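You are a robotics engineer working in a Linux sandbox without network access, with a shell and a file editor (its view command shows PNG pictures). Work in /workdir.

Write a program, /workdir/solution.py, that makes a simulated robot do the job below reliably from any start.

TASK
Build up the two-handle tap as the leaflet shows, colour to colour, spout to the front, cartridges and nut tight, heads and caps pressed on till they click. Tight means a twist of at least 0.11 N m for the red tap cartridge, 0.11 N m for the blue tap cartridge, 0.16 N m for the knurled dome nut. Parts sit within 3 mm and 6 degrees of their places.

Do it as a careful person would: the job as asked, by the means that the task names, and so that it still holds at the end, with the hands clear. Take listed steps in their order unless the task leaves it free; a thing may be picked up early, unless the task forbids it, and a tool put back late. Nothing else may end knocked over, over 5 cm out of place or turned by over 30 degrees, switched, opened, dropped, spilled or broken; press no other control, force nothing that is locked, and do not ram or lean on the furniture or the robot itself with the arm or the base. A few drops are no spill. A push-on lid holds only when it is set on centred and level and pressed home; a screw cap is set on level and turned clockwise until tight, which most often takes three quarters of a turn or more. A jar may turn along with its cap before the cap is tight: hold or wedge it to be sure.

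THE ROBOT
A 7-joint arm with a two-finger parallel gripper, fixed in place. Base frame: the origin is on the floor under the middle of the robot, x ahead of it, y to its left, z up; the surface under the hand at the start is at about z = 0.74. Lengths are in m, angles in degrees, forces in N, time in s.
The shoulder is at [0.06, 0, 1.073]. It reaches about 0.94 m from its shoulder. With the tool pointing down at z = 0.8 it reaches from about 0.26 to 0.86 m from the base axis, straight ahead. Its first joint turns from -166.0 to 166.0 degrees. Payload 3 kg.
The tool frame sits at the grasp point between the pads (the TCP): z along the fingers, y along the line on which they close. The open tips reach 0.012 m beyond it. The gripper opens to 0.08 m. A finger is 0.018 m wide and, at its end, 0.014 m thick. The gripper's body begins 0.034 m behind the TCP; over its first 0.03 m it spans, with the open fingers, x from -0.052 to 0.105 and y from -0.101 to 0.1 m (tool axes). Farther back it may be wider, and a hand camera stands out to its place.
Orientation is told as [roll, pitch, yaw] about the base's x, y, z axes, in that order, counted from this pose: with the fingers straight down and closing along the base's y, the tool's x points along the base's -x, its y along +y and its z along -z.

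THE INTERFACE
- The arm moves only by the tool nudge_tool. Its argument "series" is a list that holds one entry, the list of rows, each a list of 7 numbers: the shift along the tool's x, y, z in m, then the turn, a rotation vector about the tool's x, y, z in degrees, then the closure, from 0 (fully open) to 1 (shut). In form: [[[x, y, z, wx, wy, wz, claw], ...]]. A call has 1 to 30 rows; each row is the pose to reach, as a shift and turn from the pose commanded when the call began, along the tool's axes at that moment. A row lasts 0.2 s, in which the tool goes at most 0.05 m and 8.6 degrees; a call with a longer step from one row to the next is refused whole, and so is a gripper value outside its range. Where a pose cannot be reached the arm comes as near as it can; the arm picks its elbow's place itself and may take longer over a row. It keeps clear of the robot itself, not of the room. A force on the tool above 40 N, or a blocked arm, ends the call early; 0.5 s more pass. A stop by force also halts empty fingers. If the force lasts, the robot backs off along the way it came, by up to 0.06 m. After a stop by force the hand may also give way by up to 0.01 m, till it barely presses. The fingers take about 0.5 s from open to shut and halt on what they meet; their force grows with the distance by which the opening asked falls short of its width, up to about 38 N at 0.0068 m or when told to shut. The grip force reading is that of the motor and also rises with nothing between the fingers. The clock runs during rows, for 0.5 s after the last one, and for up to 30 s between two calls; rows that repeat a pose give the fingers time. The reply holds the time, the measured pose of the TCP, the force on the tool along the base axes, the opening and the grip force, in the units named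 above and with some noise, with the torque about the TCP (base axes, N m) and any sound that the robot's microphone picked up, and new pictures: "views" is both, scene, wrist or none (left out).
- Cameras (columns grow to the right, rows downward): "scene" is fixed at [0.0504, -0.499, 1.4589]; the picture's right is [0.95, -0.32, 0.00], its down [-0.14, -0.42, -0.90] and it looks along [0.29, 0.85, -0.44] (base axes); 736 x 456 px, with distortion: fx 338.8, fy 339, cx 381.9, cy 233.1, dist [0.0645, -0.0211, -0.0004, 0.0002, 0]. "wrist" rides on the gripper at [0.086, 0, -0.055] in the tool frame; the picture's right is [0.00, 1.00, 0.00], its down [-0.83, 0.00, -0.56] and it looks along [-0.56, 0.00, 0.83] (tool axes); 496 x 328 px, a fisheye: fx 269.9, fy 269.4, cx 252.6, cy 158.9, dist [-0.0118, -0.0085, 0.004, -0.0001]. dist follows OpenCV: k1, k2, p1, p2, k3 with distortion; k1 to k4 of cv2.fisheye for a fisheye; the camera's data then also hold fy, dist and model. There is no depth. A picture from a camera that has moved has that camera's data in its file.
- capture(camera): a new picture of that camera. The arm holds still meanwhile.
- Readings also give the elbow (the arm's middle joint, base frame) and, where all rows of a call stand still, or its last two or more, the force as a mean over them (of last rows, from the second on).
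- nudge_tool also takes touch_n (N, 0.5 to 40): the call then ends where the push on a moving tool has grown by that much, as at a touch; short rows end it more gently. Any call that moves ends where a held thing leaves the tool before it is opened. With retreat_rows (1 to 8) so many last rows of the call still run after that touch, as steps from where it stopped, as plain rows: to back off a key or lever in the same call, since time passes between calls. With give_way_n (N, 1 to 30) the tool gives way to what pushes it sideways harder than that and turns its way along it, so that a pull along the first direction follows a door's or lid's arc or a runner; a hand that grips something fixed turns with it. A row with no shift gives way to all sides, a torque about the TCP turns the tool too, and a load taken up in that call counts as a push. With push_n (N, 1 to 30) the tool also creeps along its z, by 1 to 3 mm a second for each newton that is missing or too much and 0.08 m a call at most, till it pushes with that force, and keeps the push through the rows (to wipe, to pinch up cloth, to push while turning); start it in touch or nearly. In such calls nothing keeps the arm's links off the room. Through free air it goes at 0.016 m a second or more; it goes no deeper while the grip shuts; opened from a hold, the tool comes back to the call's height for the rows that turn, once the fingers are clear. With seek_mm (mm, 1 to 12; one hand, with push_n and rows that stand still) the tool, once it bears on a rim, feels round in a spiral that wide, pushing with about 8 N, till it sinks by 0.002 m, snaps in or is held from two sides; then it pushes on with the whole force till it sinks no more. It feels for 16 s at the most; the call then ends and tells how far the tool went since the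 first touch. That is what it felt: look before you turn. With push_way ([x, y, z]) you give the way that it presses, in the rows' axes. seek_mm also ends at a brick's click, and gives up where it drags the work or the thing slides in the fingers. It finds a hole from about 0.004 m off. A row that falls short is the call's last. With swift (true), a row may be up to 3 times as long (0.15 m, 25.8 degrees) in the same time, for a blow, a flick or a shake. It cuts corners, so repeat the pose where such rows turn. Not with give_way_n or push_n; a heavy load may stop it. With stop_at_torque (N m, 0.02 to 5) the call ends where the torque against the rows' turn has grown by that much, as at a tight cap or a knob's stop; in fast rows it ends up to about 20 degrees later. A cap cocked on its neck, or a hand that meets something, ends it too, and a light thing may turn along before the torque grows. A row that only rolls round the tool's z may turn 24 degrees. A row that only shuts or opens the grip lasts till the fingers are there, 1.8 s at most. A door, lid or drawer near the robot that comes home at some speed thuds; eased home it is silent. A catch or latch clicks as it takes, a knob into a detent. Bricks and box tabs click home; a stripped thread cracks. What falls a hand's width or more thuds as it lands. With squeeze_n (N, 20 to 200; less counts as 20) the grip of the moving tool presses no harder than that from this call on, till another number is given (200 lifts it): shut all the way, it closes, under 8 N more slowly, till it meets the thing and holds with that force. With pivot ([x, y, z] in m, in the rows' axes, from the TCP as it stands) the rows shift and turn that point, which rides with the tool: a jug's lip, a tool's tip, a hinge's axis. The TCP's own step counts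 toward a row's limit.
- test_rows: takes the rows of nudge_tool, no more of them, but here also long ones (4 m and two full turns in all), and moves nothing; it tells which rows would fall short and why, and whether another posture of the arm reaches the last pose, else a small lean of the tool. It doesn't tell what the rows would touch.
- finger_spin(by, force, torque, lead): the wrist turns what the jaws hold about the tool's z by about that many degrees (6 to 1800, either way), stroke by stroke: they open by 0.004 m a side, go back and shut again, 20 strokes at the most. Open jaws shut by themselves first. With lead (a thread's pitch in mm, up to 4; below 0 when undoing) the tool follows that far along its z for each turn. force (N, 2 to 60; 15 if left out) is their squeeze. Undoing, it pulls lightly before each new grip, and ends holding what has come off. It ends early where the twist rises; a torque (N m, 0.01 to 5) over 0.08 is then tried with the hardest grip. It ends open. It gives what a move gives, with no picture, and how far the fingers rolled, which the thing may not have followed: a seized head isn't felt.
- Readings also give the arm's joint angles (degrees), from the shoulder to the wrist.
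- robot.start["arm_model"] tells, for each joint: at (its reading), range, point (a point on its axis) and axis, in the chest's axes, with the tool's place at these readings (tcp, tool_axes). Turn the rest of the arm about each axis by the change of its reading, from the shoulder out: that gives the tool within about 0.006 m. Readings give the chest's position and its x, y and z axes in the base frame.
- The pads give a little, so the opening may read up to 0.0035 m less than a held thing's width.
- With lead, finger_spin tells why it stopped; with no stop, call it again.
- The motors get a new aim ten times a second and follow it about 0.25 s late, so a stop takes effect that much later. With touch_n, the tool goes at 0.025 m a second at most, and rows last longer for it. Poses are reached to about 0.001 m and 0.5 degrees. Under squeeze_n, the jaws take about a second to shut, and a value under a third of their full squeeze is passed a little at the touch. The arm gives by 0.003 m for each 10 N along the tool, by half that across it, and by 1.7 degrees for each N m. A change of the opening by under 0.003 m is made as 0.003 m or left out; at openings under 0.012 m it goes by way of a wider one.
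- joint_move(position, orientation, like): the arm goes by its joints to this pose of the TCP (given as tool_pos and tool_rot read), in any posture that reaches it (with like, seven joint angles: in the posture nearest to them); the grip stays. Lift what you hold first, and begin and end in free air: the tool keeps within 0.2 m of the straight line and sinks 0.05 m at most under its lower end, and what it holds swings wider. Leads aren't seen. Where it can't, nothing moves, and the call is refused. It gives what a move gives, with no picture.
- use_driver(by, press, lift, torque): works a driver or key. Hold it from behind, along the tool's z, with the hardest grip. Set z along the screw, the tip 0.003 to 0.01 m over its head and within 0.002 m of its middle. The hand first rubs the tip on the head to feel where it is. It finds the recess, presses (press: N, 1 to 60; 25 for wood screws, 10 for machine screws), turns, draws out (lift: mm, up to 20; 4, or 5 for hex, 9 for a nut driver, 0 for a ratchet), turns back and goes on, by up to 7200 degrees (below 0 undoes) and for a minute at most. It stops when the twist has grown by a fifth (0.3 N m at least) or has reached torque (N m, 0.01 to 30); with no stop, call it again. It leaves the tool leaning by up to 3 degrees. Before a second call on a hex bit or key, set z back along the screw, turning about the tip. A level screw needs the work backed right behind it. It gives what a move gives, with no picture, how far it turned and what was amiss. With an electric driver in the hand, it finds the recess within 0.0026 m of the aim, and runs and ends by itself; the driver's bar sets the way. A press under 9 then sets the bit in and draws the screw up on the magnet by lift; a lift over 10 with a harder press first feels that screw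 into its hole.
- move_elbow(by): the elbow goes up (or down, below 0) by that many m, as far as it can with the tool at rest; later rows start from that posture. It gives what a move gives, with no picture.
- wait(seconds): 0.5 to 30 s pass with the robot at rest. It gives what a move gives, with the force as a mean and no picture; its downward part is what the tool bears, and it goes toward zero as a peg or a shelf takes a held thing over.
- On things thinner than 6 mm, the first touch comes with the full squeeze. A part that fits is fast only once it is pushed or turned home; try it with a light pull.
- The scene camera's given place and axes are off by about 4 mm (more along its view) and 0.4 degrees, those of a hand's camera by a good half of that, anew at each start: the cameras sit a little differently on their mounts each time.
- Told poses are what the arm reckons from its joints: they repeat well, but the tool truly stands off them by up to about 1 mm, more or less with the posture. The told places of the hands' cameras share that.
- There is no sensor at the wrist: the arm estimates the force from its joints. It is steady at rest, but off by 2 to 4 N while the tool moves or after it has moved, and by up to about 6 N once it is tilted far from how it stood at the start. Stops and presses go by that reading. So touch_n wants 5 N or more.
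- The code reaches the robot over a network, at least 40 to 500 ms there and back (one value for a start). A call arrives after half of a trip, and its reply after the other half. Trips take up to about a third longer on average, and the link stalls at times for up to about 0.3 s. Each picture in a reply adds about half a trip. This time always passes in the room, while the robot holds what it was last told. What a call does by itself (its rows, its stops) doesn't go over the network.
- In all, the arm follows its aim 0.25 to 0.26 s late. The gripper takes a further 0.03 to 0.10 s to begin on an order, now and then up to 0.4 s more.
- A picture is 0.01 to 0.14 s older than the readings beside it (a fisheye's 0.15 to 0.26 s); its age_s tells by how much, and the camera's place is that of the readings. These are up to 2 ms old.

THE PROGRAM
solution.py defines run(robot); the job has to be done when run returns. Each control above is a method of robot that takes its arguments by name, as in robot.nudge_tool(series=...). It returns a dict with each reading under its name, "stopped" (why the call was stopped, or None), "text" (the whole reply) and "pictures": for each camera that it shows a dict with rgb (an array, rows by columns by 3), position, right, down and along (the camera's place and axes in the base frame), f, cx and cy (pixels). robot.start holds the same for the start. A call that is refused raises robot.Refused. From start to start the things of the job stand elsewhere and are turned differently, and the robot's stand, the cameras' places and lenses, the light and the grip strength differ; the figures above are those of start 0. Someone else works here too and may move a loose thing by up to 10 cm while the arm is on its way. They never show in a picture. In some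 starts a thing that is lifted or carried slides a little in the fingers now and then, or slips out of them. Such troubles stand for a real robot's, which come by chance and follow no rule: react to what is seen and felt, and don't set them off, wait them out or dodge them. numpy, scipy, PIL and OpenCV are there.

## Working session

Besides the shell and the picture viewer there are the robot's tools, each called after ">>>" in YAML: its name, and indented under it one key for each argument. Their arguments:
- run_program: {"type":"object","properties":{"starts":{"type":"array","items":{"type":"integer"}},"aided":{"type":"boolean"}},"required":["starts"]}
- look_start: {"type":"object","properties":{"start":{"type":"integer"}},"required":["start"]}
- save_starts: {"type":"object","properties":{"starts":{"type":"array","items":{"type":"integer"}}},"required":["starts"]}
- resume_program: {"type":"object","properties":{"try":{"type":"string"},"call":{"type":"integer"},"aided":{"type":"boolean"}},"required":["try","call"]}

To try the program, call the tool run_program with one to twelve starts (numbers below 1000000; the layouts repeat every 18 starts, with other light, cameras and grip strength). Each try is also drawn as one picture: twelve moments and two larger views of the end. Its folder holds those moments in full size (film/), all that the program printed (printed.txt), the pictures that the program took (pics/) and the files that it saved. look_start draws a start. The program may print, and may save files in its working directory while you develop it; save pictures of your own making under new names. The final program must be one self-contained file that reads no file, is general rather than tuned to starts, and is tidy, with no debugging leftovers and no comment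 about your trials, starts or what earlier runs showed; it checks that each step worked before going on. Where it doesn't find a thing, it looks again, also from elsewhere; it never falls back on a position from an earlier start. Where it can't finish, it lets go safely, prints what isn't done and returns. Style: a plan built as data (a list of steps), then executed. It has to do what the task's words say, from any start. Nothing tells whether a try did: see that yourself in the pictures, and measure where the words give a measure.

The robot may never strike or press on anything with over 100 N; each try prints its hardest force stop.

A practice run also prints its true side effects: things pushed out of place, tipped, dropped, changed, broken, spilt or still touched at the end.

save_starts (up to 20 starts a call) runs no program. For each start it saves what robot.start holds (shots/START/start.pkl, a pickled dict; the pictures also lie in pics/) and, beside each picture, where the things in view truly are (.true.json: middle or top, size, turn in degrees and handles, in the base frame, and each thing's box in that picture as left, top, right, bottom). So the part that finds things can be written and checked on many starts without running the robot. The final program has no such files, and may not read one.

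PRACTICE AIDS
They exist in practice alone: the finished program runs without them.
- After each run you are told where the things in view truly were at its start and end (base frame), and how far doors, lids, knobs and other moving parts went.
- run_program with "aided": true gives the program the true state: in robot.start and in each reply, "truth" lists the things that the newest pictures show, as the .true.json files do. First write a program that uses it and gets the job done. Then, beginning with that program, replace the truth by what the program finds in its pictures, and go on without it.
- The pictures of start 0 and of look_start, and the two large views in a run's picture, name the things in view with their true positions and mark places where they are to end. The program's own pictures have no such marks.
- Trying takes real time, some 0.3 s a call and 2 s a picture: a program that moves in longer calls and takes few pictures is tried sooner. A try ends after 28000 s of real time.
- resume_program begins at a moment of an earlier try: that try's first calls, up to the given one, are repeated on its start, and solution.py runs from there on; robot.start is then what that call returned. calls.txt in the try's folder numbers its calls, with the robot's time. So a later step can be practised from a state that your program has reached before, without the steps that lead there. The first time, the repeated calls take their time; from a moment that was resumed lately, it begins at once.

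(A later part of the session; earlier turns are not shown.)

View /workdir/dev/scene_a.png

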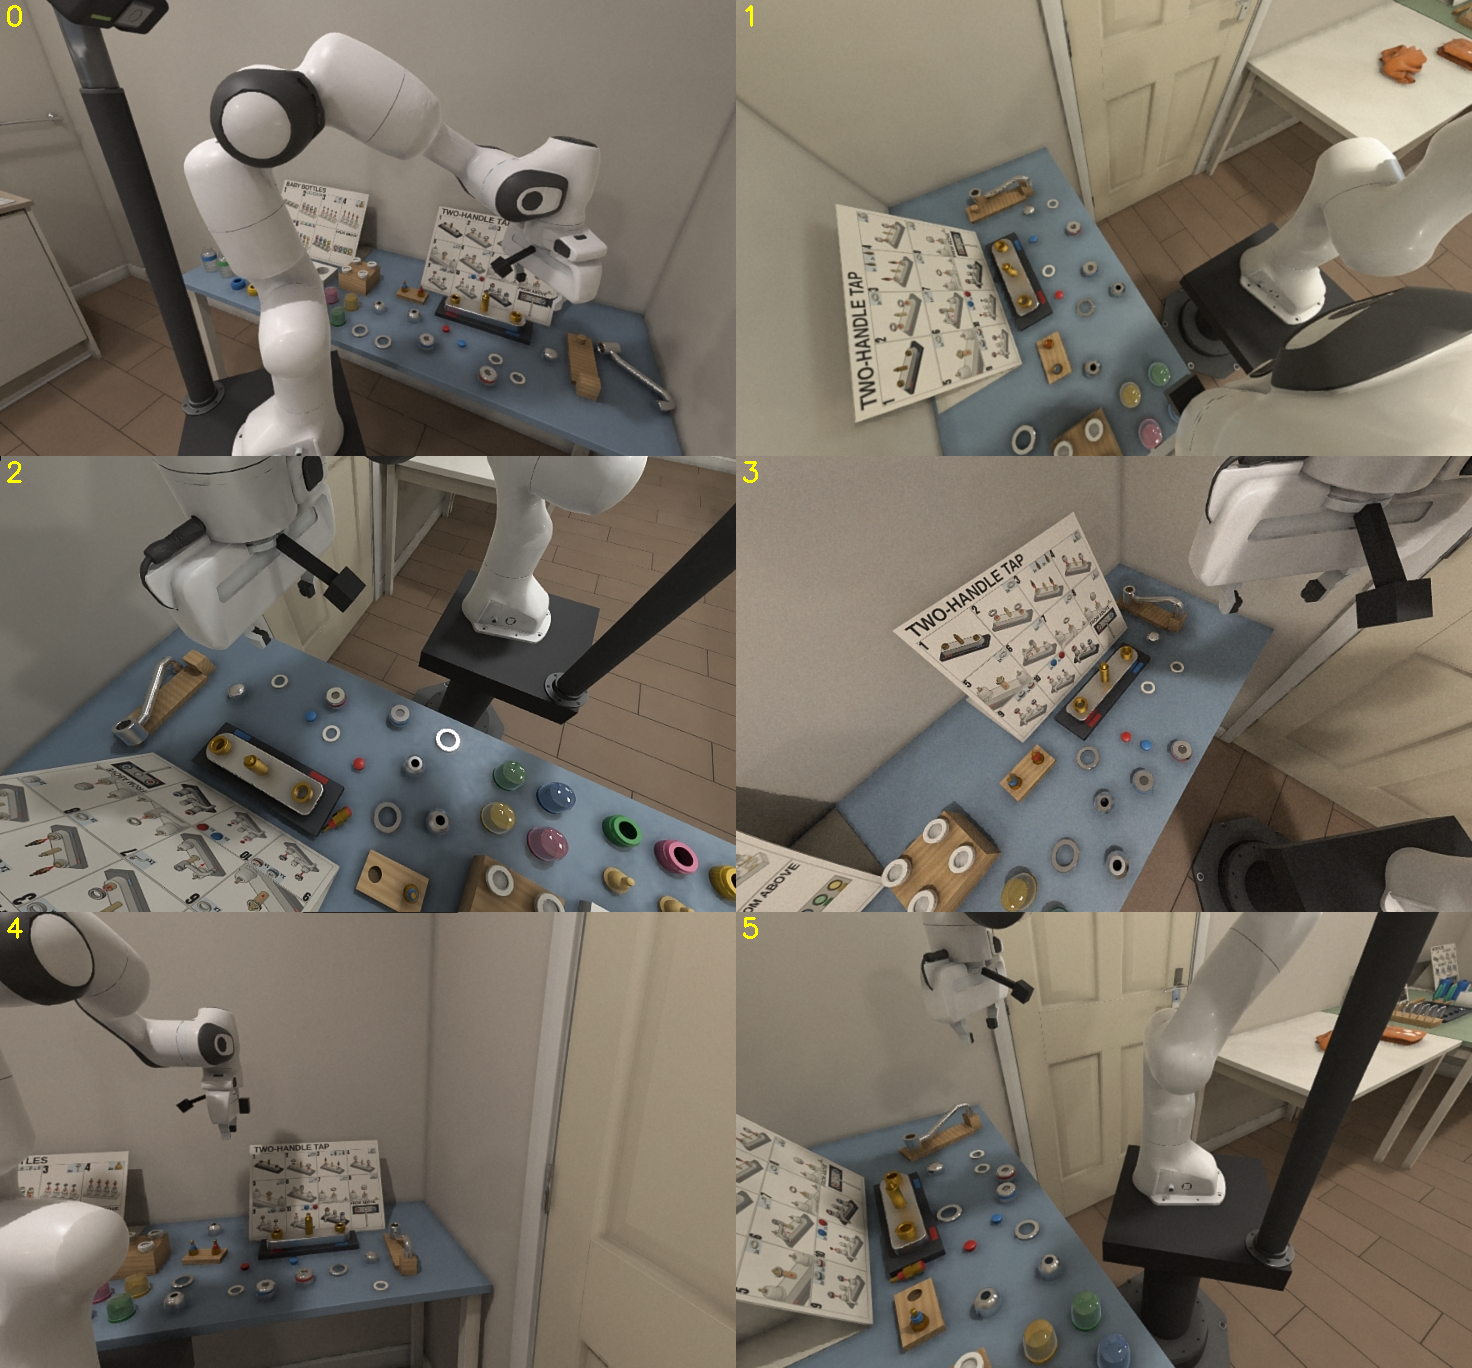

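View /workdir/dev/wrist_a.png

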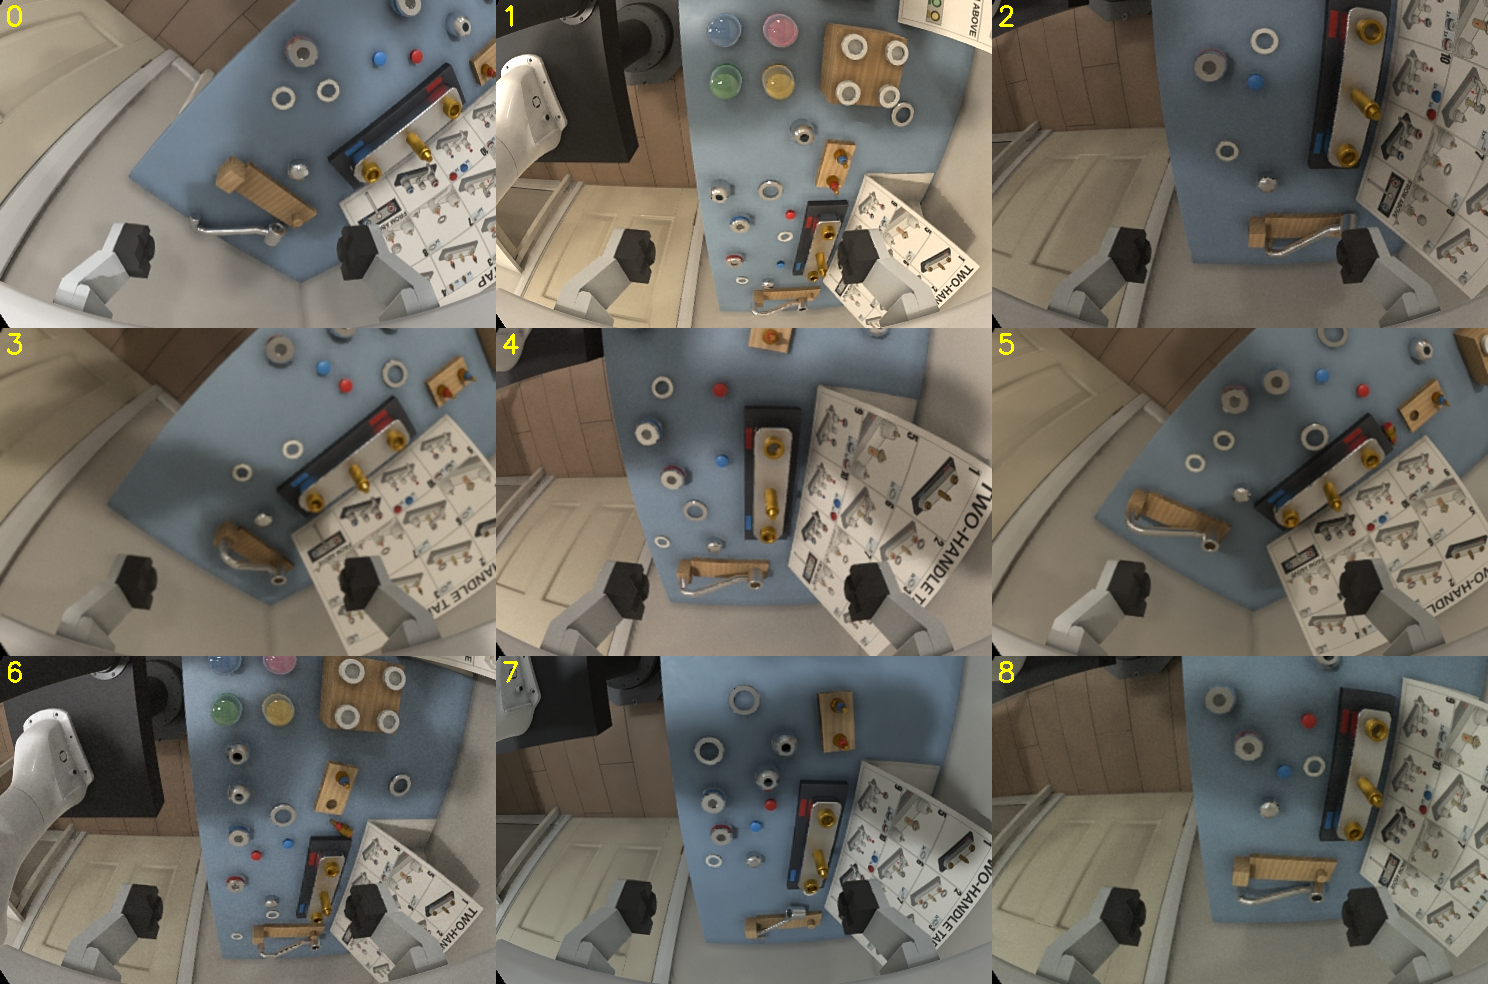

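View /workdir/dev/wrist_b.png

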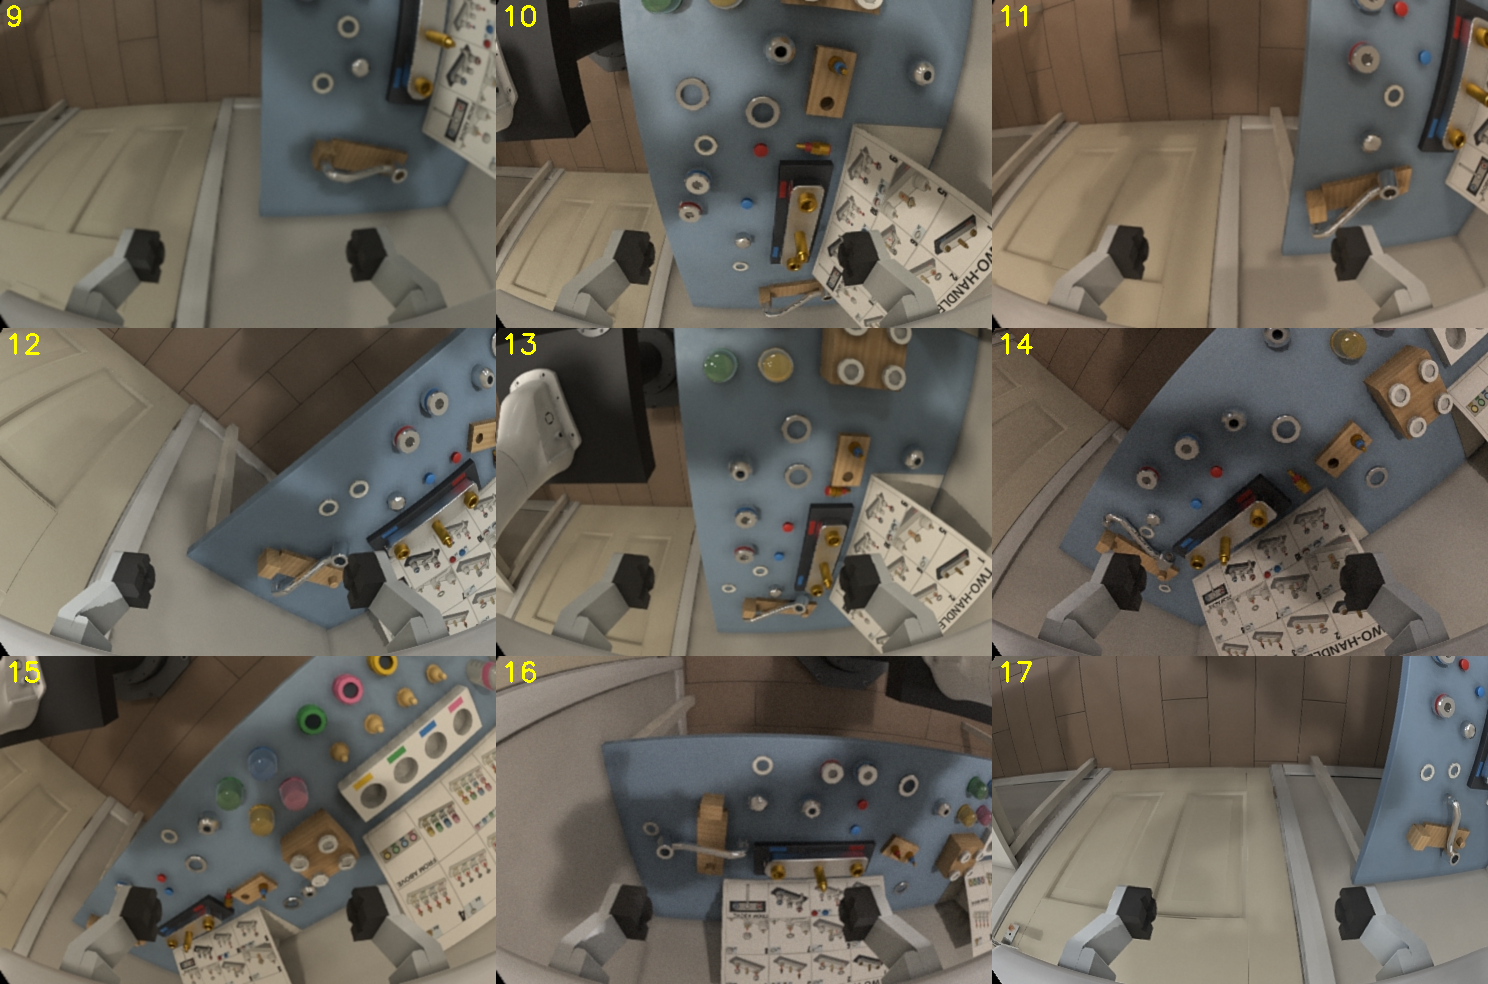

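View /workdir/dev/scene_b.png

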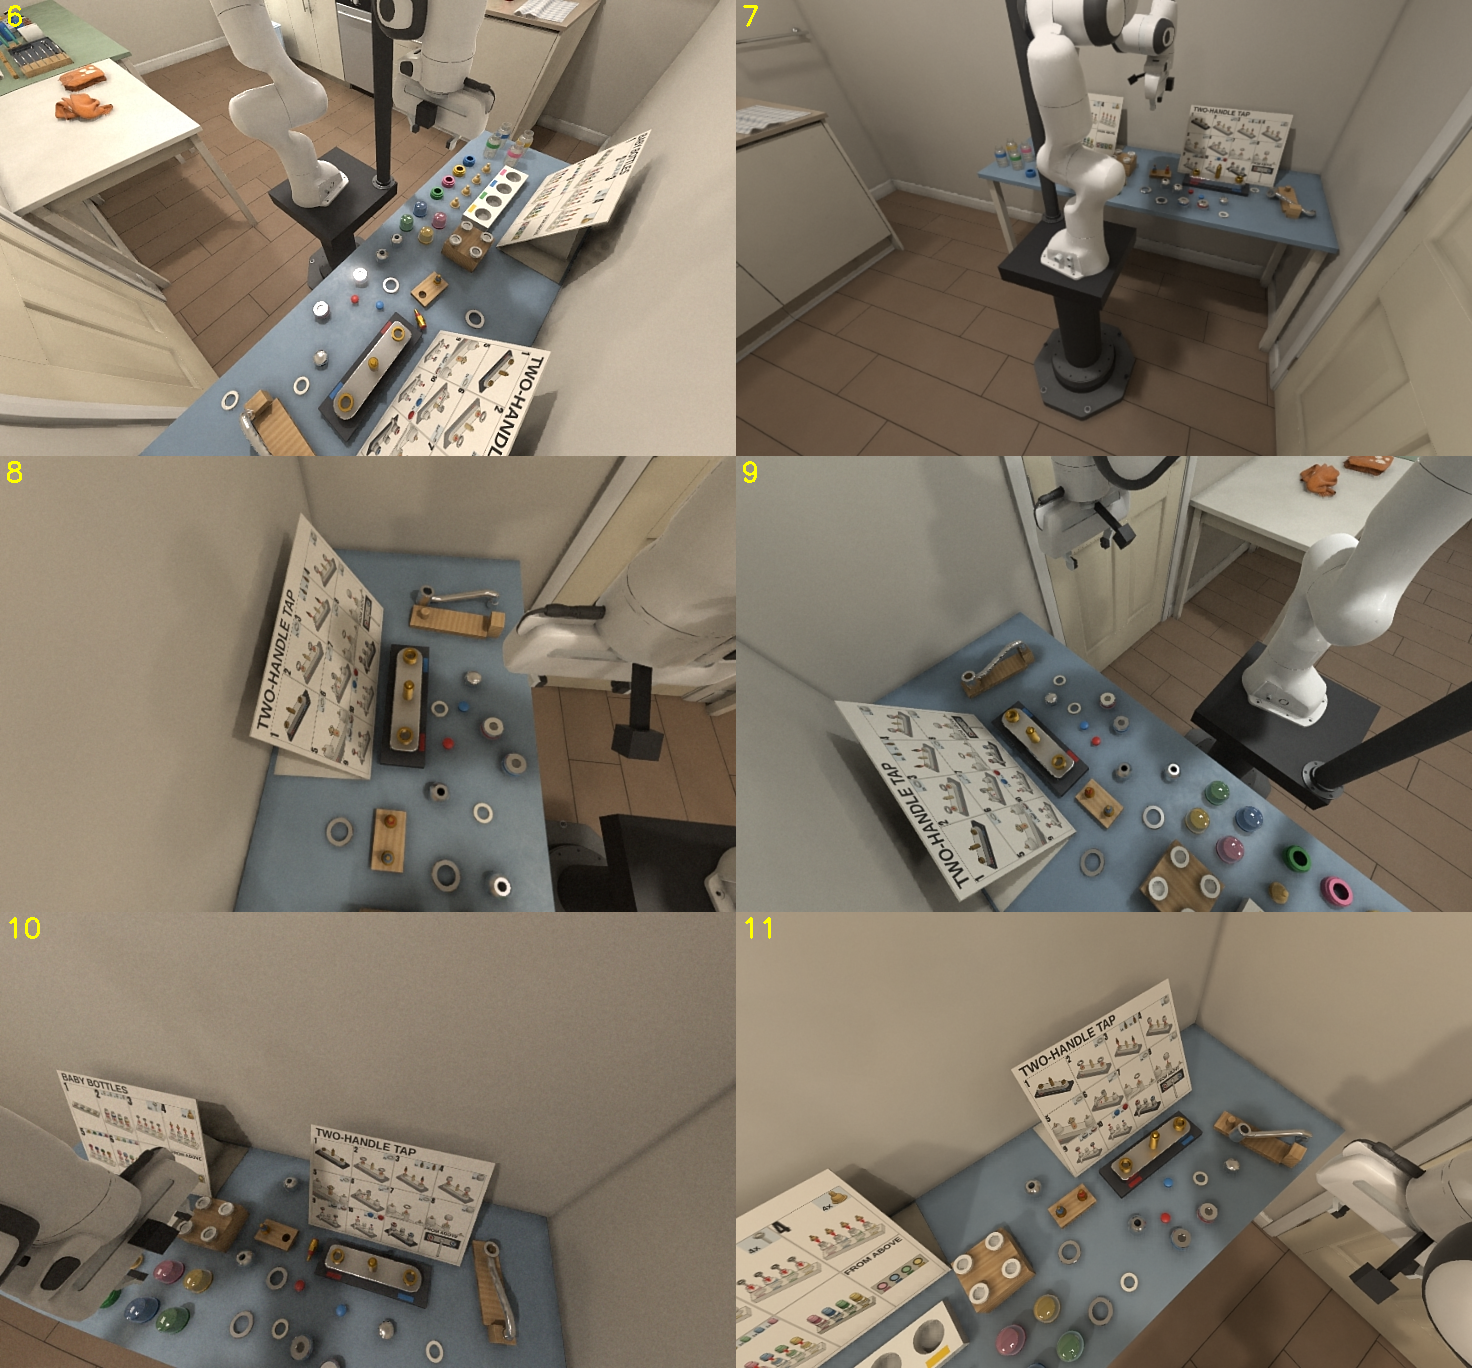

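View /workdir/dev/scene_c.png

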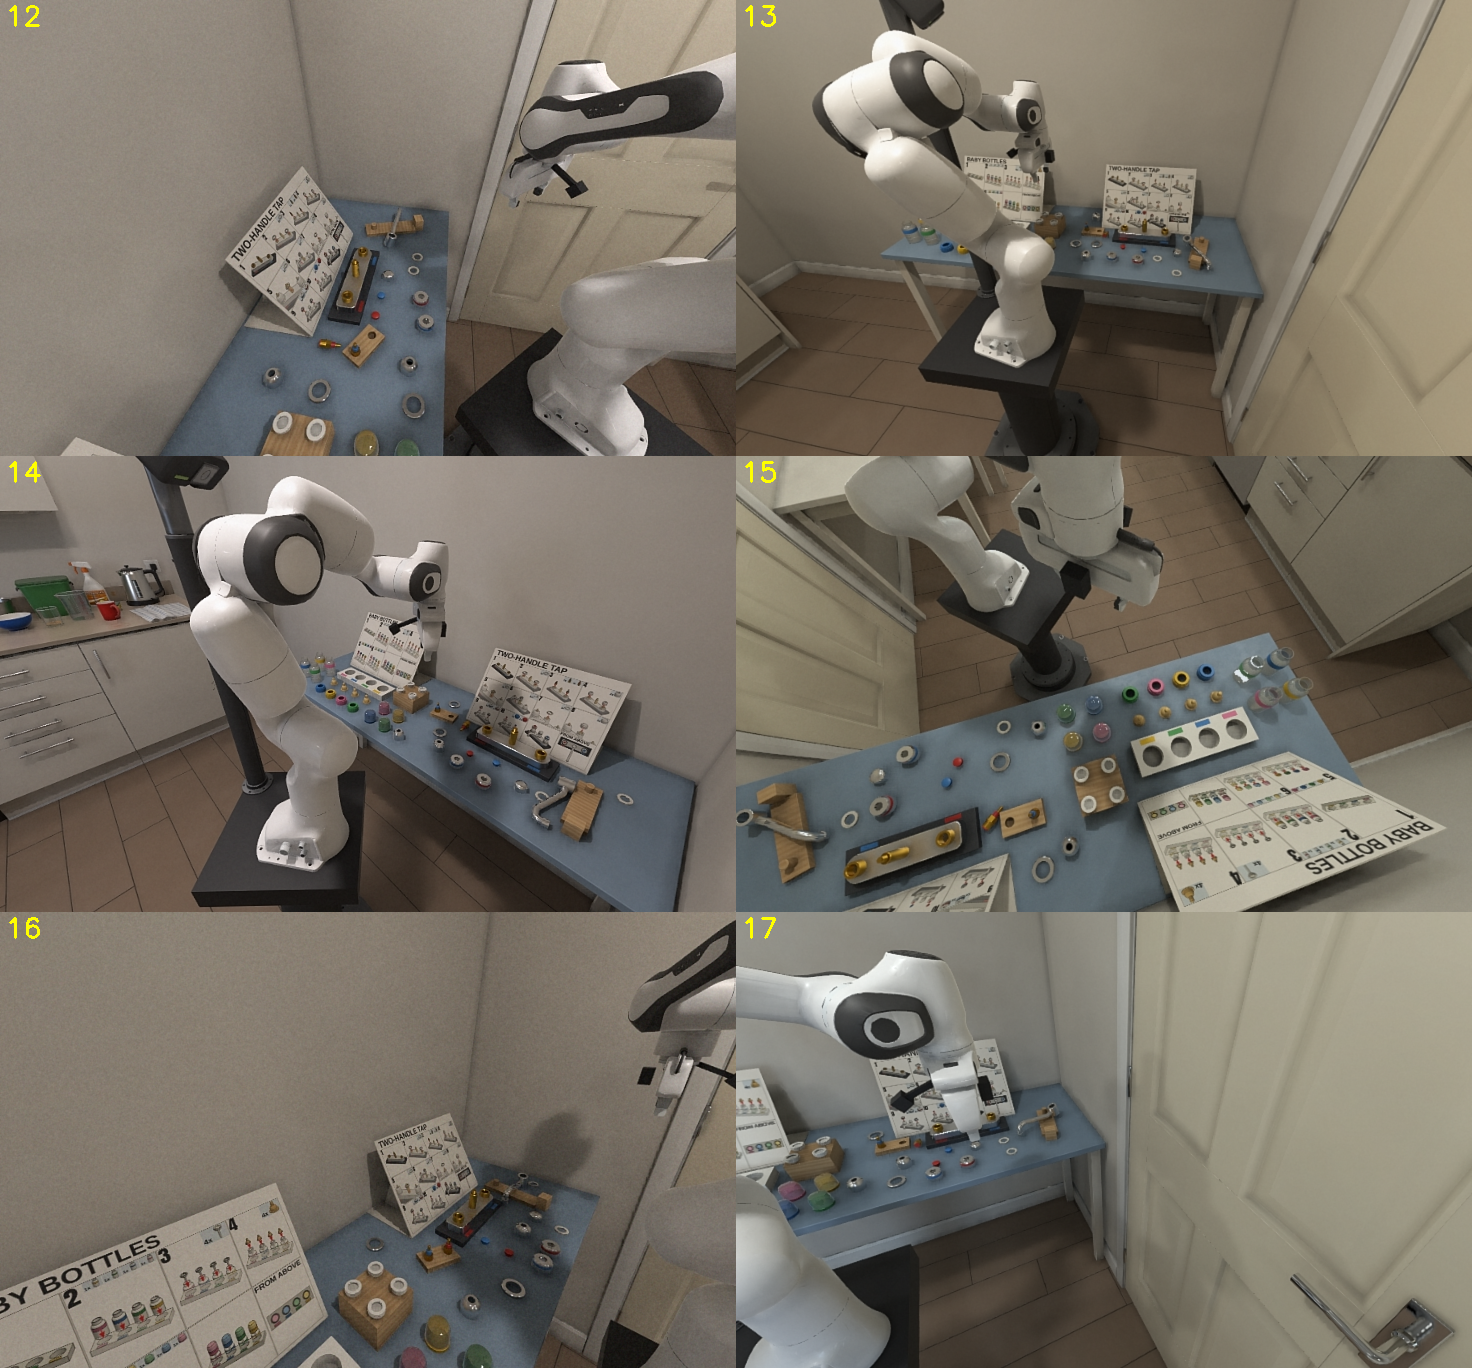

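```bash
cd /workdir; python3 -c "
import json,pickle
for i in range(18):
    s=pickle.load(open(f'shots/{i}/start.pkl','rb'))
    T={}
    for c in ('scene','wrist'):
        for t in json.load(open(f'shots/{i}/pics/000_{c}.true.json'))['things']:
            T[(t['name'],tuple(t['centre']))]=t
    print(i,s['tool_pos'],s['tool_rot'],s['joint angles'],s['chest position'],len(T), sorted(set(k[0] for k in T)) if i<1 else '')
    for k,t in sorted(T.items()):
        if 'spout' in k[0] or 'cartridge' in k[0] or t['tilt']!=0 or set(t)-{'name','centre','size','yaw','tilt','foot_top_z','box'}: print('    ',{a:b for a,b in t.items() if a not in('box','size')})
"
```

```text
0 [0.5165, -0.07, 1.0658] [0.1, 0.0, 0.0] [-3.9, -14.3, -4.6, 135.2, -1.2, 59.1, -7.7] [0.0001, -0.0001, 1.0729] 15 ['base ring', 'blue index cap', 'blue tap cartridge', 'blue tap head', 'glide ring', 'knurled dome nut', 'red index cap', 'red tap cartridge', 'red tap head', 'spout rest', 'swivel spout', 'valve shroud']
     {'name': 'blue tap cartridge', 'centre': [0.438, 0.396, 0.77], 'yaw': -45.0, 'tilt': 0, 'foot_top_z': [0.743, 0.797]}
     {'name': 'red tap cartridge', 'centre': [0.481, 0.353, 0.77], 'yaw': -45.0, 'tilt': 0, 'foot_top_z': [0.743, 0.797]}
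     {'name': 'spout rest', 'centre': [0.767, -0.035, 0.763], 'yaw': -42.0, 'tilt': 0, 'foot_top_z': [0.74, 0.786]}
     {'name': 'swivel spout', 'centre': [0.861, -0.102, 0.755], 'yaw': 70.0, 'tilt': 90, 'foot_top_z': [0.733, 0.777]}
1 [-0.0384, 0.4533, 1.0951] [0.0, 0.0, 0.0] [51.8, -22.8, 46.0, 131.4, 17.8, 66.0, 88.0] [0.0, 0.0, 1.0731] 16 
     {'name': 'blue tap cartridge', 'centre': [0.132, 0.621, 0.77], 'yaw': -4.0, 'tilt': 0, 'foot_top_z': [0.743, 0.797]}
     {'name': 'red tap cartridge', 'centre': [0.192, 0.617, 0.77], 'yaw': -4.0, 'tilt': 0, 'foot_top_z': [0.743, 0.797]}
     {'name': 'swivel spout', 'centre': [0.685, 0.555, 0.794], 'yaw': -18.0, 'tilt': 0, 'foot_top_z': [0.754, 0.834]}
2 [0.2709, 0.4744, 1.0479] [0.0, 0.0, 0.0] [64.6, -3.4, 1.4, 126.2, 0.1, 57.2, 66.0] [-0.0, -0.0, 1.073] 16 
     {'name': 'blue tap cartridge', 'centre': [-0.011, 0.665, 0.77], 'yaw': 5.0, 'tilt': 0, 'foot_top_z': [0.743, 0.797]}
     {'name': 'red tap cartridge', 'centre': [0.144, 0.633, 0.75], 'yaw': 62.0, 'tilt': 102, 'foot_top_z': [0.733, 0.767]}
     {'name': 'swivel spout', 'centre': [0.599, 0.603, 0.775], 'yaw': 25.0, 'tilt': 17, 'foot_top_z': [0.708, 0.842]}
3 [0.4124, 0.299, 1.1088] [0.0, 0.0, 0.0] [38.7, -16.3, 1.5, 130.7, 0.4, 65.6, 39.9] [-0.0001, -0.0001, 1.0729] 14 
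     {'name': 'blue tap cartridge', 'centre': [0.349, 0.685, 0.77], 'yaw': -47.0, 'tilt': 0, 'foot_top_z': [0.743, 0.797]}
     {'name': 'red tap cartridge', 'centre': [0.39, 0.641, 0.77], 'yaw': -47.0, 'tilt': 0, 'foot_top_z': [0.743, 0.797]}
     {'name': 'swivel spout', 'centre': [0.783, 0.308, 0.794], 'yaw': -46.0, 'tilt': 0, 'foot_top_z': [0.754, 0.834]}
4 [0.2181, 0.486, 1.1054] [-0.1, 0.0, 0.1] [70.9, -7.6, 1.0, 122.2, 0.1, 65.5, 71.8] [0.0, 0.0001, 1.0731] 16 
     {'name': 'blue tap cartridge', 'centre': [0.089, 0.527, 0.77], 'yaw': -9.0, 'tilt': 0, 'foot_top_z': [0.743, 0.797]}
     {'name': 'red tap cartridge', 'centre': [0.148, 0.517, 0.77], 'yaw': -9.0, 'tilt': 0, 'foot_top_z': [0.743, 0.797]}
     {'name': 'swivel spout', 'centre': [0.65, 0.424, 0.794], 'yaw': -2.0, 'tilt': 0, 'foot_top_z': [0.754, 0.834]}
5 [0.4097, 0.0806, 1.1108] [0.1, 0.1, -0.2] [11.9, -35.6, 0.9, 146.5, 0.7, 69.1, 12.6] [0.0, 0.0001, 1.0731] 14 
     {'name': 'blue tap cartridge', 'centre': [0.403, 0.431, 0.77], 'yaw': -45.0, 'tilt': 0, 'foot_top_z': [0.743, 0.797]}
     {'name': 'red tap cartridge', 'centre': [0.49, 0.351, 0.75], 'yaw': 38.0, 'tilt': 102, 'foot_top_z': [0.733, 0.767]}
     {'name': 'swivel spout', 'centre': [0.679, -0.058, 0.794], 'yaw': -29.0, 'tilt': 0, 'foot_top_z': [0.754, 0.834]}
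6 [-0.0484, 0.4104, 1.115] [-0.1, 0.1, 0.0] [72.2, -26.9, 28.8, 135.9, 13.6, 68.7, 93.2] [-0.0002, -0.0, 1.0731] 16 
     {'name': 'blue tap cartridge', 'centre': [0.064, 0.568, 0.77], 'yaw': -9.0, 'tilt': 0, 'foot_top_z': [0.743, 0.797]}
     {'name': 'red tap cartridge', 'centre': [0.182, 0.589, 0.75], 'yaw': -120.0, 'tilt': 102, 'foot_top_z': [0.733, 0.767]}
     {'name': 'swivel spout', 'centre': [0.596, 0.521, 0.794], 'yaw': -8.0, 'tilt': 0, 'foot_top_z': [0.754, 0.834]}
7 [0.1346, 0.4862, 1.1095] [0.0, 0.0, 0.0] [77.5, -11.2, 3.6, 125.4, 0.7, 65.7, 80.7] [0.0001, 0.0, 1.073] 16 
     {'name': 'blue tap cartridge', 'centre': [0.118, 0.626, 0.77], 'yaw': 11.0, 'tilt': 0, 'foot_top_z': [0.743, 0.797]}
     {'name': 'red tap cartridge', 'centre': [0.177, 0.637, 0.77], 'yaw': 11.0, 'tilt': 0, 'foot_top_z': [0.743, 0.797]}
     {'name': 'swivel spout', 'centre': [0.693, 0.562, 0.762], 'yaw': 43.0, 'tilt': 76, 'foot_top_z': [0.724, 0.8]}
8 [0.2518, 0.4397, 1.0875] [0.0, 0.0, 0.0] [65.3, -12.3, 1.1, 129.9, 0.3, 62.3, 66.2] [-0.0, 0.0001, 1.073] 16 
     {'name': 'blue tap cartridge', 'centre': [0.044, 0.64, 0.77], 'yaw': 0.0, 'tilt': 0, 'foot_top_z': [0.743, 0.797]}
     {'name': 'red tap cartridge', 'centre': [0.104, 0.64, 0.77], 'yaw': 0.0, 'tilt': 0, 'foot_top_z': [0.743, 0.797]}
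     {'name': 'swivel spout', 'centre': [0.632, 0.515, 0.767], 'yaw': 1.0, 'tilt': 12, 'foot_top_z': [0.708, 0.827]}
9 [0.4648, 0.2843, 1.117] [0.0, 0.0, -0.1] [34.8, -10.9, 0.3, 124.0, 0.1, 66.9, 35.2] [-0.0, -0.0001, 1.0732] 14 
     {'name': 'blue tap cartridge', 'centre': [0.155, 0.569, 0.77], 'yaw': 2.0, 'tilt': 0, 'foot_top_z': [0.743, 0.797]}
     {'name': 'red tap cartridge', 'centre': [0.215, 0.571, 0.77], 'yaw': 2.0, 'tilt': 0, 'foot_top_z': [0.743, 0.797]}
     {'name': 'swivel spout', 'centre': [0.666, 0.502, 0.794], 'yaw': -10.0, 'tilt': 0, 'foot_top_z': [0.754, 0.834]}
10 [0.0482, 0.528, 1.0485] [-0.1, -0.1, 0.2] [83.7, -1.9, 7.6, 124.2, 0.1, 57.8, 91.0] [0.0001, 0.0, 1.0729] 16 
     {'name': 'blue tap cartridge', 'centre': [0.042, 0.646, 0.77], 'yaw': -5.0, 'tilt': 0, 'foot_top_z': [0.743, 0.797]}
     {'name': 'red tap cartridge', 'centre': [0.18, 0.631, 0.75], 'yaw': -90.0, 'tilt': 102, 'foot_top_z': [0.733, 0.767]}
     {'name': 'swivel spout', 'centre': [0.635, 0.662, 0.794], 'yaw': 10.0, 'tilt': 0, 'foot_top_z': [0.754, 0.834]}
11 [0.3574, 0.361, 1.0452] [0.0, 0.0, 0.0] [50.2, -11.9, 0.3, 136.1, 0.1, 55.8, 50.4] [0.0002, -0.0, 1.0731] 15 
     {'name': 'blue tap cartridge', 'centre': [0.08, 0.74, 0.77], 'yaw': 0.0, 'tilt': 0, 'foot_top_z': [0.743, 0.797]}
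     {'name': 'red tap cartridge', 'centre': [0.14, 0.74, 0.77], 'yaw': 0.0, 'tilt': 0, 'foot_top_z': [0.743, 0.797]}
     {'name': 'spout rest', 'centre': [0.582, 0.581, 0.763], 'yaw': 14.0, 'tilt': 0, 'foot_top_z': [0.74, 0.786]}
     {'name': 'swivel spout', 'centre': [0.606, 0.56, 0.775], 'yaw': 48.0, 'tilt': 17, 'foot_top_z': [0.708, 0.842]}
12 [0.3562, -0.137, 1.0519] [0.0, 0.0, 0.0] [-18.7, -39.9, -5.8, 158.1, -4.2, 61.8, -21.2] [-0.0002, 0.0, 1.0729] 14 
     {'name': 'blue tap cartridge', 'centre': [0.387, 0.346, 0.77], 'yaw': -74.0, 'tilt': 0, 'foot_top_z': [0.743, 0.797]}
     {'name': 'red tap cartridge', 'centre': [0.445, 0.388, 0.75], 'yaw': -126.0, 'tilt': 102, 'foot_top_z': [0.733, 0.767]}
     {'name': 'swivel spout', 'centre': [0.725, -0.02, 0.768], 'yaw': 43.0, 'tilt': 18, 'foot_top_z': [0.706, 0.83]}
13 [-0.0199, 0.4106, 1.0941] [0.0, 0.1, 0.0] [60.6, -29.7, 36.1, 139.0, 18.6, 66.8, 85.5] [-0.0001, 0.0001, 1.073] 16 
     {'name': 'blue tap cartridge', 'centre': [0.08, 0.59, 0.77], 'yaw': 0.0, 'tilt': 0, 'foot_top_z': [0.743, 0.797]}
     {'name': 'red tap cartridge', 'centre': [0.175, 0.58, 0.75], 'yaw': 81.0, 'tilt': 102, 'foot_top_z': [0.733, 0.767]}
     {'name': 'swivel spout', 'centre': [0.575, 0.478, 0.77], 'yaw': 25.0, 'tilt': 29, 'foot_top_z': [0.707, 0.833]}
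14 [0.3477, 0.3384, 1.109] [0.0, 0.0, 0.0] [49.1, -19.5, 0.5, 133.8, 0.2, 65.8, 49.5] [-0.0, -0.0, 1.0729] 16 
     {'name': 'blue tap cartridge', 'centre': [0.445, 0.532, 0.77], 'yaw': -36.0, 'tilt': 0, 'foot_top_z': [0.743, 0.797]}
     {'name': 'red tap cartridge', 'centre': [0.535, 0.438, 0.75], 'yaw': -134.0, 'tilt': 102, 'foot_top_z': [0.733, 0.767]}
     {'name': 'swivel spout', 'centre': [0.694, 0.096, 0.755], 'yaw': -126.0, 'tilt': 90, 'foot_top_z': [0.733, 0.777]}
15 [0.149, 0.4792, 1.1098] [0.0, 0.0, 0.0] [79.2, -11.9, 0.3, 126.2, 0.1, 65.8, 79.5] [-0.0, -0.0001, 1.0731] 16 
     {'name': 'blue tap cartridge', 'centre': [0.542, 0.503, 0.77], 'yaw': -45.0, 'tilt': 0, 'foot_top_z': [0.743, 0.797]}
     {'name': 'red tap cartridge', 'centre': [0.594, 0.419, 0.75], 'yaw': 175.0, 'tilt': 102, 'foot_top_z': [0.733, 0.767]}
     {'name': 'swivel spout', 'centre': [0.818, 0.013, 0.771], 'yaw': -165.0, 'tilt': 15, 'foot_top_z': [0.707, 0.834]}
16 [0.1936, -0.4047, 1.1342] [0.0, 0.0, -0.1] [-70.4, -23.6, -1.2, 133.7, -0.5, 69.9, -71.2] [0.0001, 0.0, 1.0731] 14 
     {'name': 'blue tap cartridge', 'centre': [0.52, 0.0, 0.77], 'yaw': -114.0, 'tilt': 0, 'foot_top_z': [0.743, 0.797]}
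     {'name': 'red tap cartridge', 'centre': [0.496, -0.055, 0.77], 'yaw': -114.0, 'tilt': 0, 'foot_top_z': [0.743, 0.797]}
     {'name': 'swivel spout', 'centre': [0.48, -0.5, 0.767], 'yaw': -180.0, 'tilt': 12, 'foot_top_z': [0.708, 0.827]}
17 [0.3815, 0.127, 1.1015] [0.0, 0.0, 0.0] [22.9, -38.0, -1.2, 149.6, -0.8, 68.5, 22.2] [-0.0001, -0.0, 1.0729] 14 
     {'name': 'blue tap cartridge', 'centre': [0.08, 0.69, 0.77], 'yaw': 0.0, 'tilt': 0, 'foot_top_z': [0.743, 0.797]}
     {'name': 'red tap cartridge', 'centre': [0.186, 0.678, 0.75], 'yaw': 85.0, 'tilt': 102, 'foot_top_z': [0.733, 0.767]}
     {'name': 'swivel spout', 'centre': [0.597, 0.611, 0.775], 'yaw': -65.0, 'tilt': 17, 'foot_top_z': [0.708, 0.842]}
```

>>> look_start:
  start: 8

```text
time: 0.0
tool_pos: [0.2518, 0.4397, 1.0875]
tool_rot: [0.0, 0.0, 0.0]
wrist_force: [0.0, 0.0, 0.0]
wrist_torque: [0.0, 0.0, 0.0]
gripper_width: 0.0799
gripper_force: 0.1
joint angles: [65.3, -12.3, 1.1, 129.9, 0.3, 62.3, 66.2]
elbow: [0.064, 0.0131, 1.399]
chest position: [-0.0, 0.0001, 1.073]
chest axes: [[1.0, 0.0, 0.0], [0.0, 1.0, 0.0], [0.0, 0.0, 1.0]]
pictures: runs/002_start8/pics/000_scene.png, runs/002_start8/pics/000_wrist.png
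```

View /workdir/runs/002_start8/pics/000_scene.png

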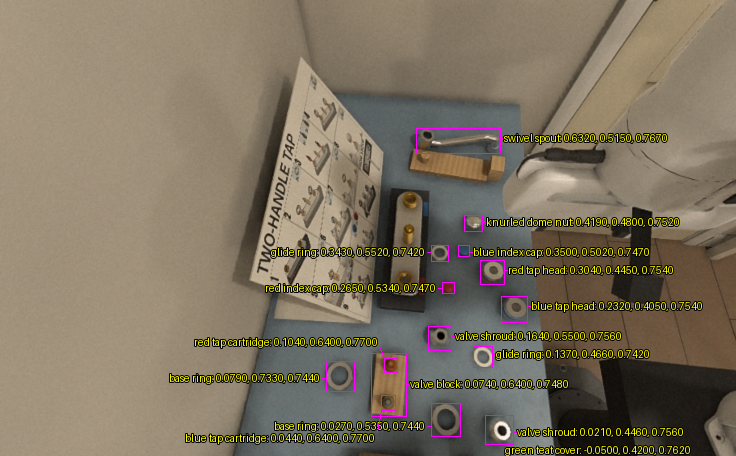

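```bash
cd /workdir; cat > dev/base0.py <<'EOF'
import numpy as np, cv2, pickle
from scipy.spatial.transform import Rotation as Rot
R0 = np.diag([-1.0, 1.0, -1.0])
def rot_of(rpy): return Rot.from_euler('xyz', rpy, degrees=True).as_matrix() @ R0
def rpy_of(R): return Rot.from_matrix(R @ R0.T).as_euler('xyz', degrees=True)
def hand(yaw, pitch=0.0, roll=0.0): return rot_of([roll, pitch, yaw])
class Arm:
    def __init__(s, robot):
        s.r = robot; s.claw = 0.0; s.take(robot.start); s.log=[]
    def take(s, rep):
        s.rep = rep; s.p = np.array(rep['tool_pos'], float); s.R = rot_of(rep['tool_rot']); return rep
    def rows(s, p, R, claw=None, step=0.045, turn=8.0):
        dp = s.R.T @ (np.asarray(p) - s.p); dr = Rot.from_matrix(s.R.T @ R).as_rotvec(degrees=True)
        n = int(max(1, np.ceil(np.linalg.norm(dp) / step), np.ceil(np.linalg.norm(dr) / turn)))
        c = s.claw if claw is None else claw
        return [[*map(float, dp * k / n), *map(float, dr * k / n), c] for k in range(1, n + 1)]
    def move(s, p, R=None, claw=None, step=0.045, turn=8.0, **kw):
        R = s.R if R is None else R
        while True:
            rows = s.rows(p, R, claw, step, turn)
            if claw is not None: s.claw = claw
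            rep = s.take(s.r.nudge_tool(series=[rows[:30]], **kw))
            if len(rows) <= 30 or rep['stopped']: break
        if rep['stopped']: print('STOP', rep['stopped'])
        return rep
    def snap(s, name=None):
        rep = s.take(s.r.capture(camera='wrist'))
        s.log.append((name, {k: v for k, v in rep.items()}))
        return rep['pictures']['wrist']
    def save(s): pickle.dump(s.log, open('log.pkl', 'wb'))
CAM = np.array([0.086, 0, -0.055])
def cam_pose(target, yaw, elev, dist):
    """tool pose with the camera looking at target from elevation elev"""
    pitch = (90 - elev) - 34.2
    R = hand(yaw, -pitch)
    along = R @ np.array([-0.5625, 0, 0.8268])
    return np.asarray(target) - along * dist - R @ CAM, R
EOF
cat dev/base0.py > solution.py; cat >> solution.py <<'EOF'
def run(robot):
    a = Arm(robot)
    print(robot.start.keys(), robot.start.get('truth'))
    a.move([0.3,0.45,1.05], hand(90))
    print(a.rep['text'])
    a.snap('over')
    for x in (0.22,0.33,0.44):
        for (y,z) in ((0.72,0.80),(0.76,0.89)):
            p,R = cam_pose([x,y,z], 90, 35, 0.2)
            print(p, rpy_of(R))
            a.move(p,R); a.snap('leaf')
    print(a.rep)
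    a.move([0.3,0.5,1.05], hand(90))
    for x in (0.1,0.2,0.3,0.4,0.5,0.6):
        p,R = cam_pose([x,0.52,0.75], 90, 80, 0.28)
        a.move(p,R); a.snap('top')
    a.save()
EOF
```

```text
(no output)
```

>>> run_program:
  starts: [8]
  aided: true

```text
start 8: the program crashed; ended at 3 s after 2 calls; force stops 0; side effects: none; picture: runs/003_start8/film.png
truly, at the start (base frame, m): base ring middle [0.079, 0.733, 0.744], turned -56.0 degrees; valve shroud middle [0.164, 0.55, 0.756], turned 46.0 degrees; base ring middle [0.027, 0.535, 0.744], turned -117.0 degrees; valve shroud middle [0.021, 0.446, 0.756], turned -106.0 degrees; glide ring middle [0.137, 0.466, 0.742], turned -24.0 degrees; glide ring middle [0.343, 0.552, 0.742], turned -6.0 degrees; swivel spout middle [0.632, 0.515, 0.767], turned 1.0 degrees; red tap cartridge middle [0.104, 0.64, 0.77], turned 0.0 degrees; red tap head middle [0.304, 0.445, 0.754], turned 0.0 degrees; red index cap middle [0.265, 0.534, 0.747], turned -33.0 degrees; blue tap cartridge middle [0.044, 0.64, 0.77], turned 0.0 degrees; blue tap head middle [0.232, 0.405, 0.754], turned -1.0 degrees; blue index cap middle [0.35, 0.502, 0.747], turned -5.0 degrees; knurled dome nut middle [0.419, 0.48, 0.752], turned -16.0 degrees; valve block middle [0.074, 0.64, 0.748], turned 0.0 degrees; green teat cover middle [-0.05, 0.42, 0.762], turned 0.0 degrees
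truly, at the end (base frame, m): base ring middle [0.079, 0.733, 0.744], turned -56.0 degrees; valve shroud middle [0.164, 0.55, 0.756], turned 46.0 degrees; base ring middle [0.027, 0.535, 0.744], turned -117.0 degrees; valve shroud middle [0.021, 0.446, 0.756], turned -106.0 degrees; glide ring middle [0.137, 0.466, 0.742], turned -24.0 degrees; glide ring middle [0.343, 0.552, 0.742], turned -6.0 degrees; swivel spout middle [0.632, 0.515, 0.767], turned 1.0 degrees; red tap cartridge middle [0.104, 0.64, 0.77], turned 0.0 degrees; red tap head middle [0.304, 0.445, 0.754], turned 0.0 degrees; red index cap middle [0.265, 0.534, 0.747], turned -33.0 degrees; blue tap cartridge middle [0.044, 0.64, 0.77], turned 0.0 degrees; blue tap head middle [0.232, 0.405, 0.754], turned -1.0 degrees; blue index cap middle [0.35, 0.502, 0.747], turned -5.0 degrees; knurled dome nut middle [0.419, 0.48, 0.752], turned -16.0 degrees; spout rest middle [0.569, 0.521, 0.763], turned -6.0 degrees; tap leaflet middle [0.385, 0.788, 0.873], turned 2.0 degrees
.74, 0.745]}, {'name': 'swivel spout', 'centre': [0.632, 0.515, 0.767], 'size': [0.036, 0.196, 0.08], 'yaw': 1.0, 'tilt': 12, 'foot_top_z': [0.708, 0.827]}, {'name': 'red tap cartridge', 'centre': [0.104, 0.64, 0.77], 'size': [0.024, 0.024, 0.054], 'yaw': 0.0, 'tilt': 0, 'foot_top_z': [0.743, 0.797]}, {'name': 'red tap head', 'centre': [0.304, 0.445, 0.754], 'size': [0.044, 0.044, 0.028], 'yaw': 0.0, 'tilt': 0, 'foot_top_z': [0.74, 0.768]}, {'name': 'red index cap', 'centre': [0.265, 0.534, 0.747], 'size': [0.022, 0.022, 0.014], 'yaw': -33.0, 'tilt': 0, 'foot_top_z': [0.74, 0.755]}, {'name': 'blue tap cartridge', 'centre': [0.044, 0.64, 0.77], 'size': [0.024, 0.024, 0.054], 'yaw': 0.0, 'tilt': 0, 'foot_top_z': [0.743, 0.797]}, {'name':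 'blue tap head', 'centre': [0.232, 0.405, 0.754], 'size': [0.044, 0.044, 0.028], 'yaw': -1.0, 'tilt': 0, 'foot_top_z': [0.74, 0.768]}, {'name': 'blue index cap', 'centre': [0.35, 0.502, 0.747], 'size': [0.022, 0.022, 0.014], 'yaw': -5.0, 'tilt': 0, 'foot_top_z': [0.74, 0.755]}, {'name': 'knurled dome nut', 'centre': [0.419, 0.48, 0.752], 'size': [0.036, 0.036, 0.024], 'yaw': -16.0, 'tilt': 0, 'foot_top_z': [0.74, 0.763]}, {'name': 'valve block', 'centre': [0.074, 0.64, 0.748], 'size': [0.1, 0.056, 0.016], 'yaw': 0.0, 'tilt': 0, 'foot_top_z': [0.74, 0.756]}, {'name': 'green teat cover', 'centre': [-0.05, 0.42, 0.762], 'size': [0.049, 0.049, 0.045], 'yaw': 0.0, 'tilt': 0, 'foot_top_z': [0.74, 0.785]}]
time: 3.0
tool_pos: [0.3004, 0.4502, 1.0498]
tool_rot: [0.1, -0.1, 90.0]
wrist_force: [0.6, -1.1, 0.0]
wrist_torque: [-0.17, 0.1, -0.1]
gripper_width: 0.0799
gripper_force: 0.0
joint angles: [66.8, -5.0, -4.9, 127.7, -0.3, 57.2, -27.9]
elbow: [0.088, 0.0468, 1.395]
joints allow a turn about the tool's z of: [140.0, -180.0]
chest position: [-0.0, -0.0, 1.073]
chest axes: [[1.0, 0.0, 0.0], [0.0, 1.0, 0.0], [0.0, 0.0, 1.0]]
Traceback (most recent call last):
  File "solution.py", line 43, in run
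    a.snap('over')
    ~~~~~~^^^^^^^^
  File "solution.py", line 27, in snap
    rep = s.take(s.r.capture(camera='wrist'))
  File "solution.py", line 11, in take
    s.rep = rep; s.p = np.array(rep['tool_pos'], float); s.R = rot_of(rep['tool_rot']); return rep
                                ~~~^^^^^^^^^^^^
KeyError: 'tool_pos'
```

```bash
cd /workdir; python3 - <<'EOF'
s=open('dev/base0.py').read()
s=s.replace("rep = s.take(s.r.capture(camera='wrist'))\n        s.log.append((name, {k: v for k, v in rep.items()}))","rep = s.r.capture(camera='wrist')\n        s.log.append((name, {**s.rep, **rep}))")
open('dev/base0.py','w').write(s)
EOF
cat dev/base0.py > solution.py; cat >> solution.py <<'EOF'
def run(robot):
    a = Arm(robot)
    a.move([0.3,0.45,1.05], hand(90))
    a.snap('over')
    print({k:v for k,v in a.log[-1][1].items() if k not in ('truth','pictures')})
    for x in (0.27,0.385,0.50):
        for (y,z) in ((0.74,0.80),(0.79,0.91)):
            p,R = cam_pose([x,y,z], 90, 35, 0.2)
            print(p, rpy_of(R))
            a.move(p,R); a.snap('leaf')
    a.move([0.3,0.5,1.05], hand(90))
    for x in (0.1,0.2,0.3,0.4,0.5,0.6):
        p,R = cam_pose([x,0.52,0.75], 90, 80, 0.28)
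        a.move(p,R); a.snap('top')
    a.save()
EOF
```

```text
(no output)
```

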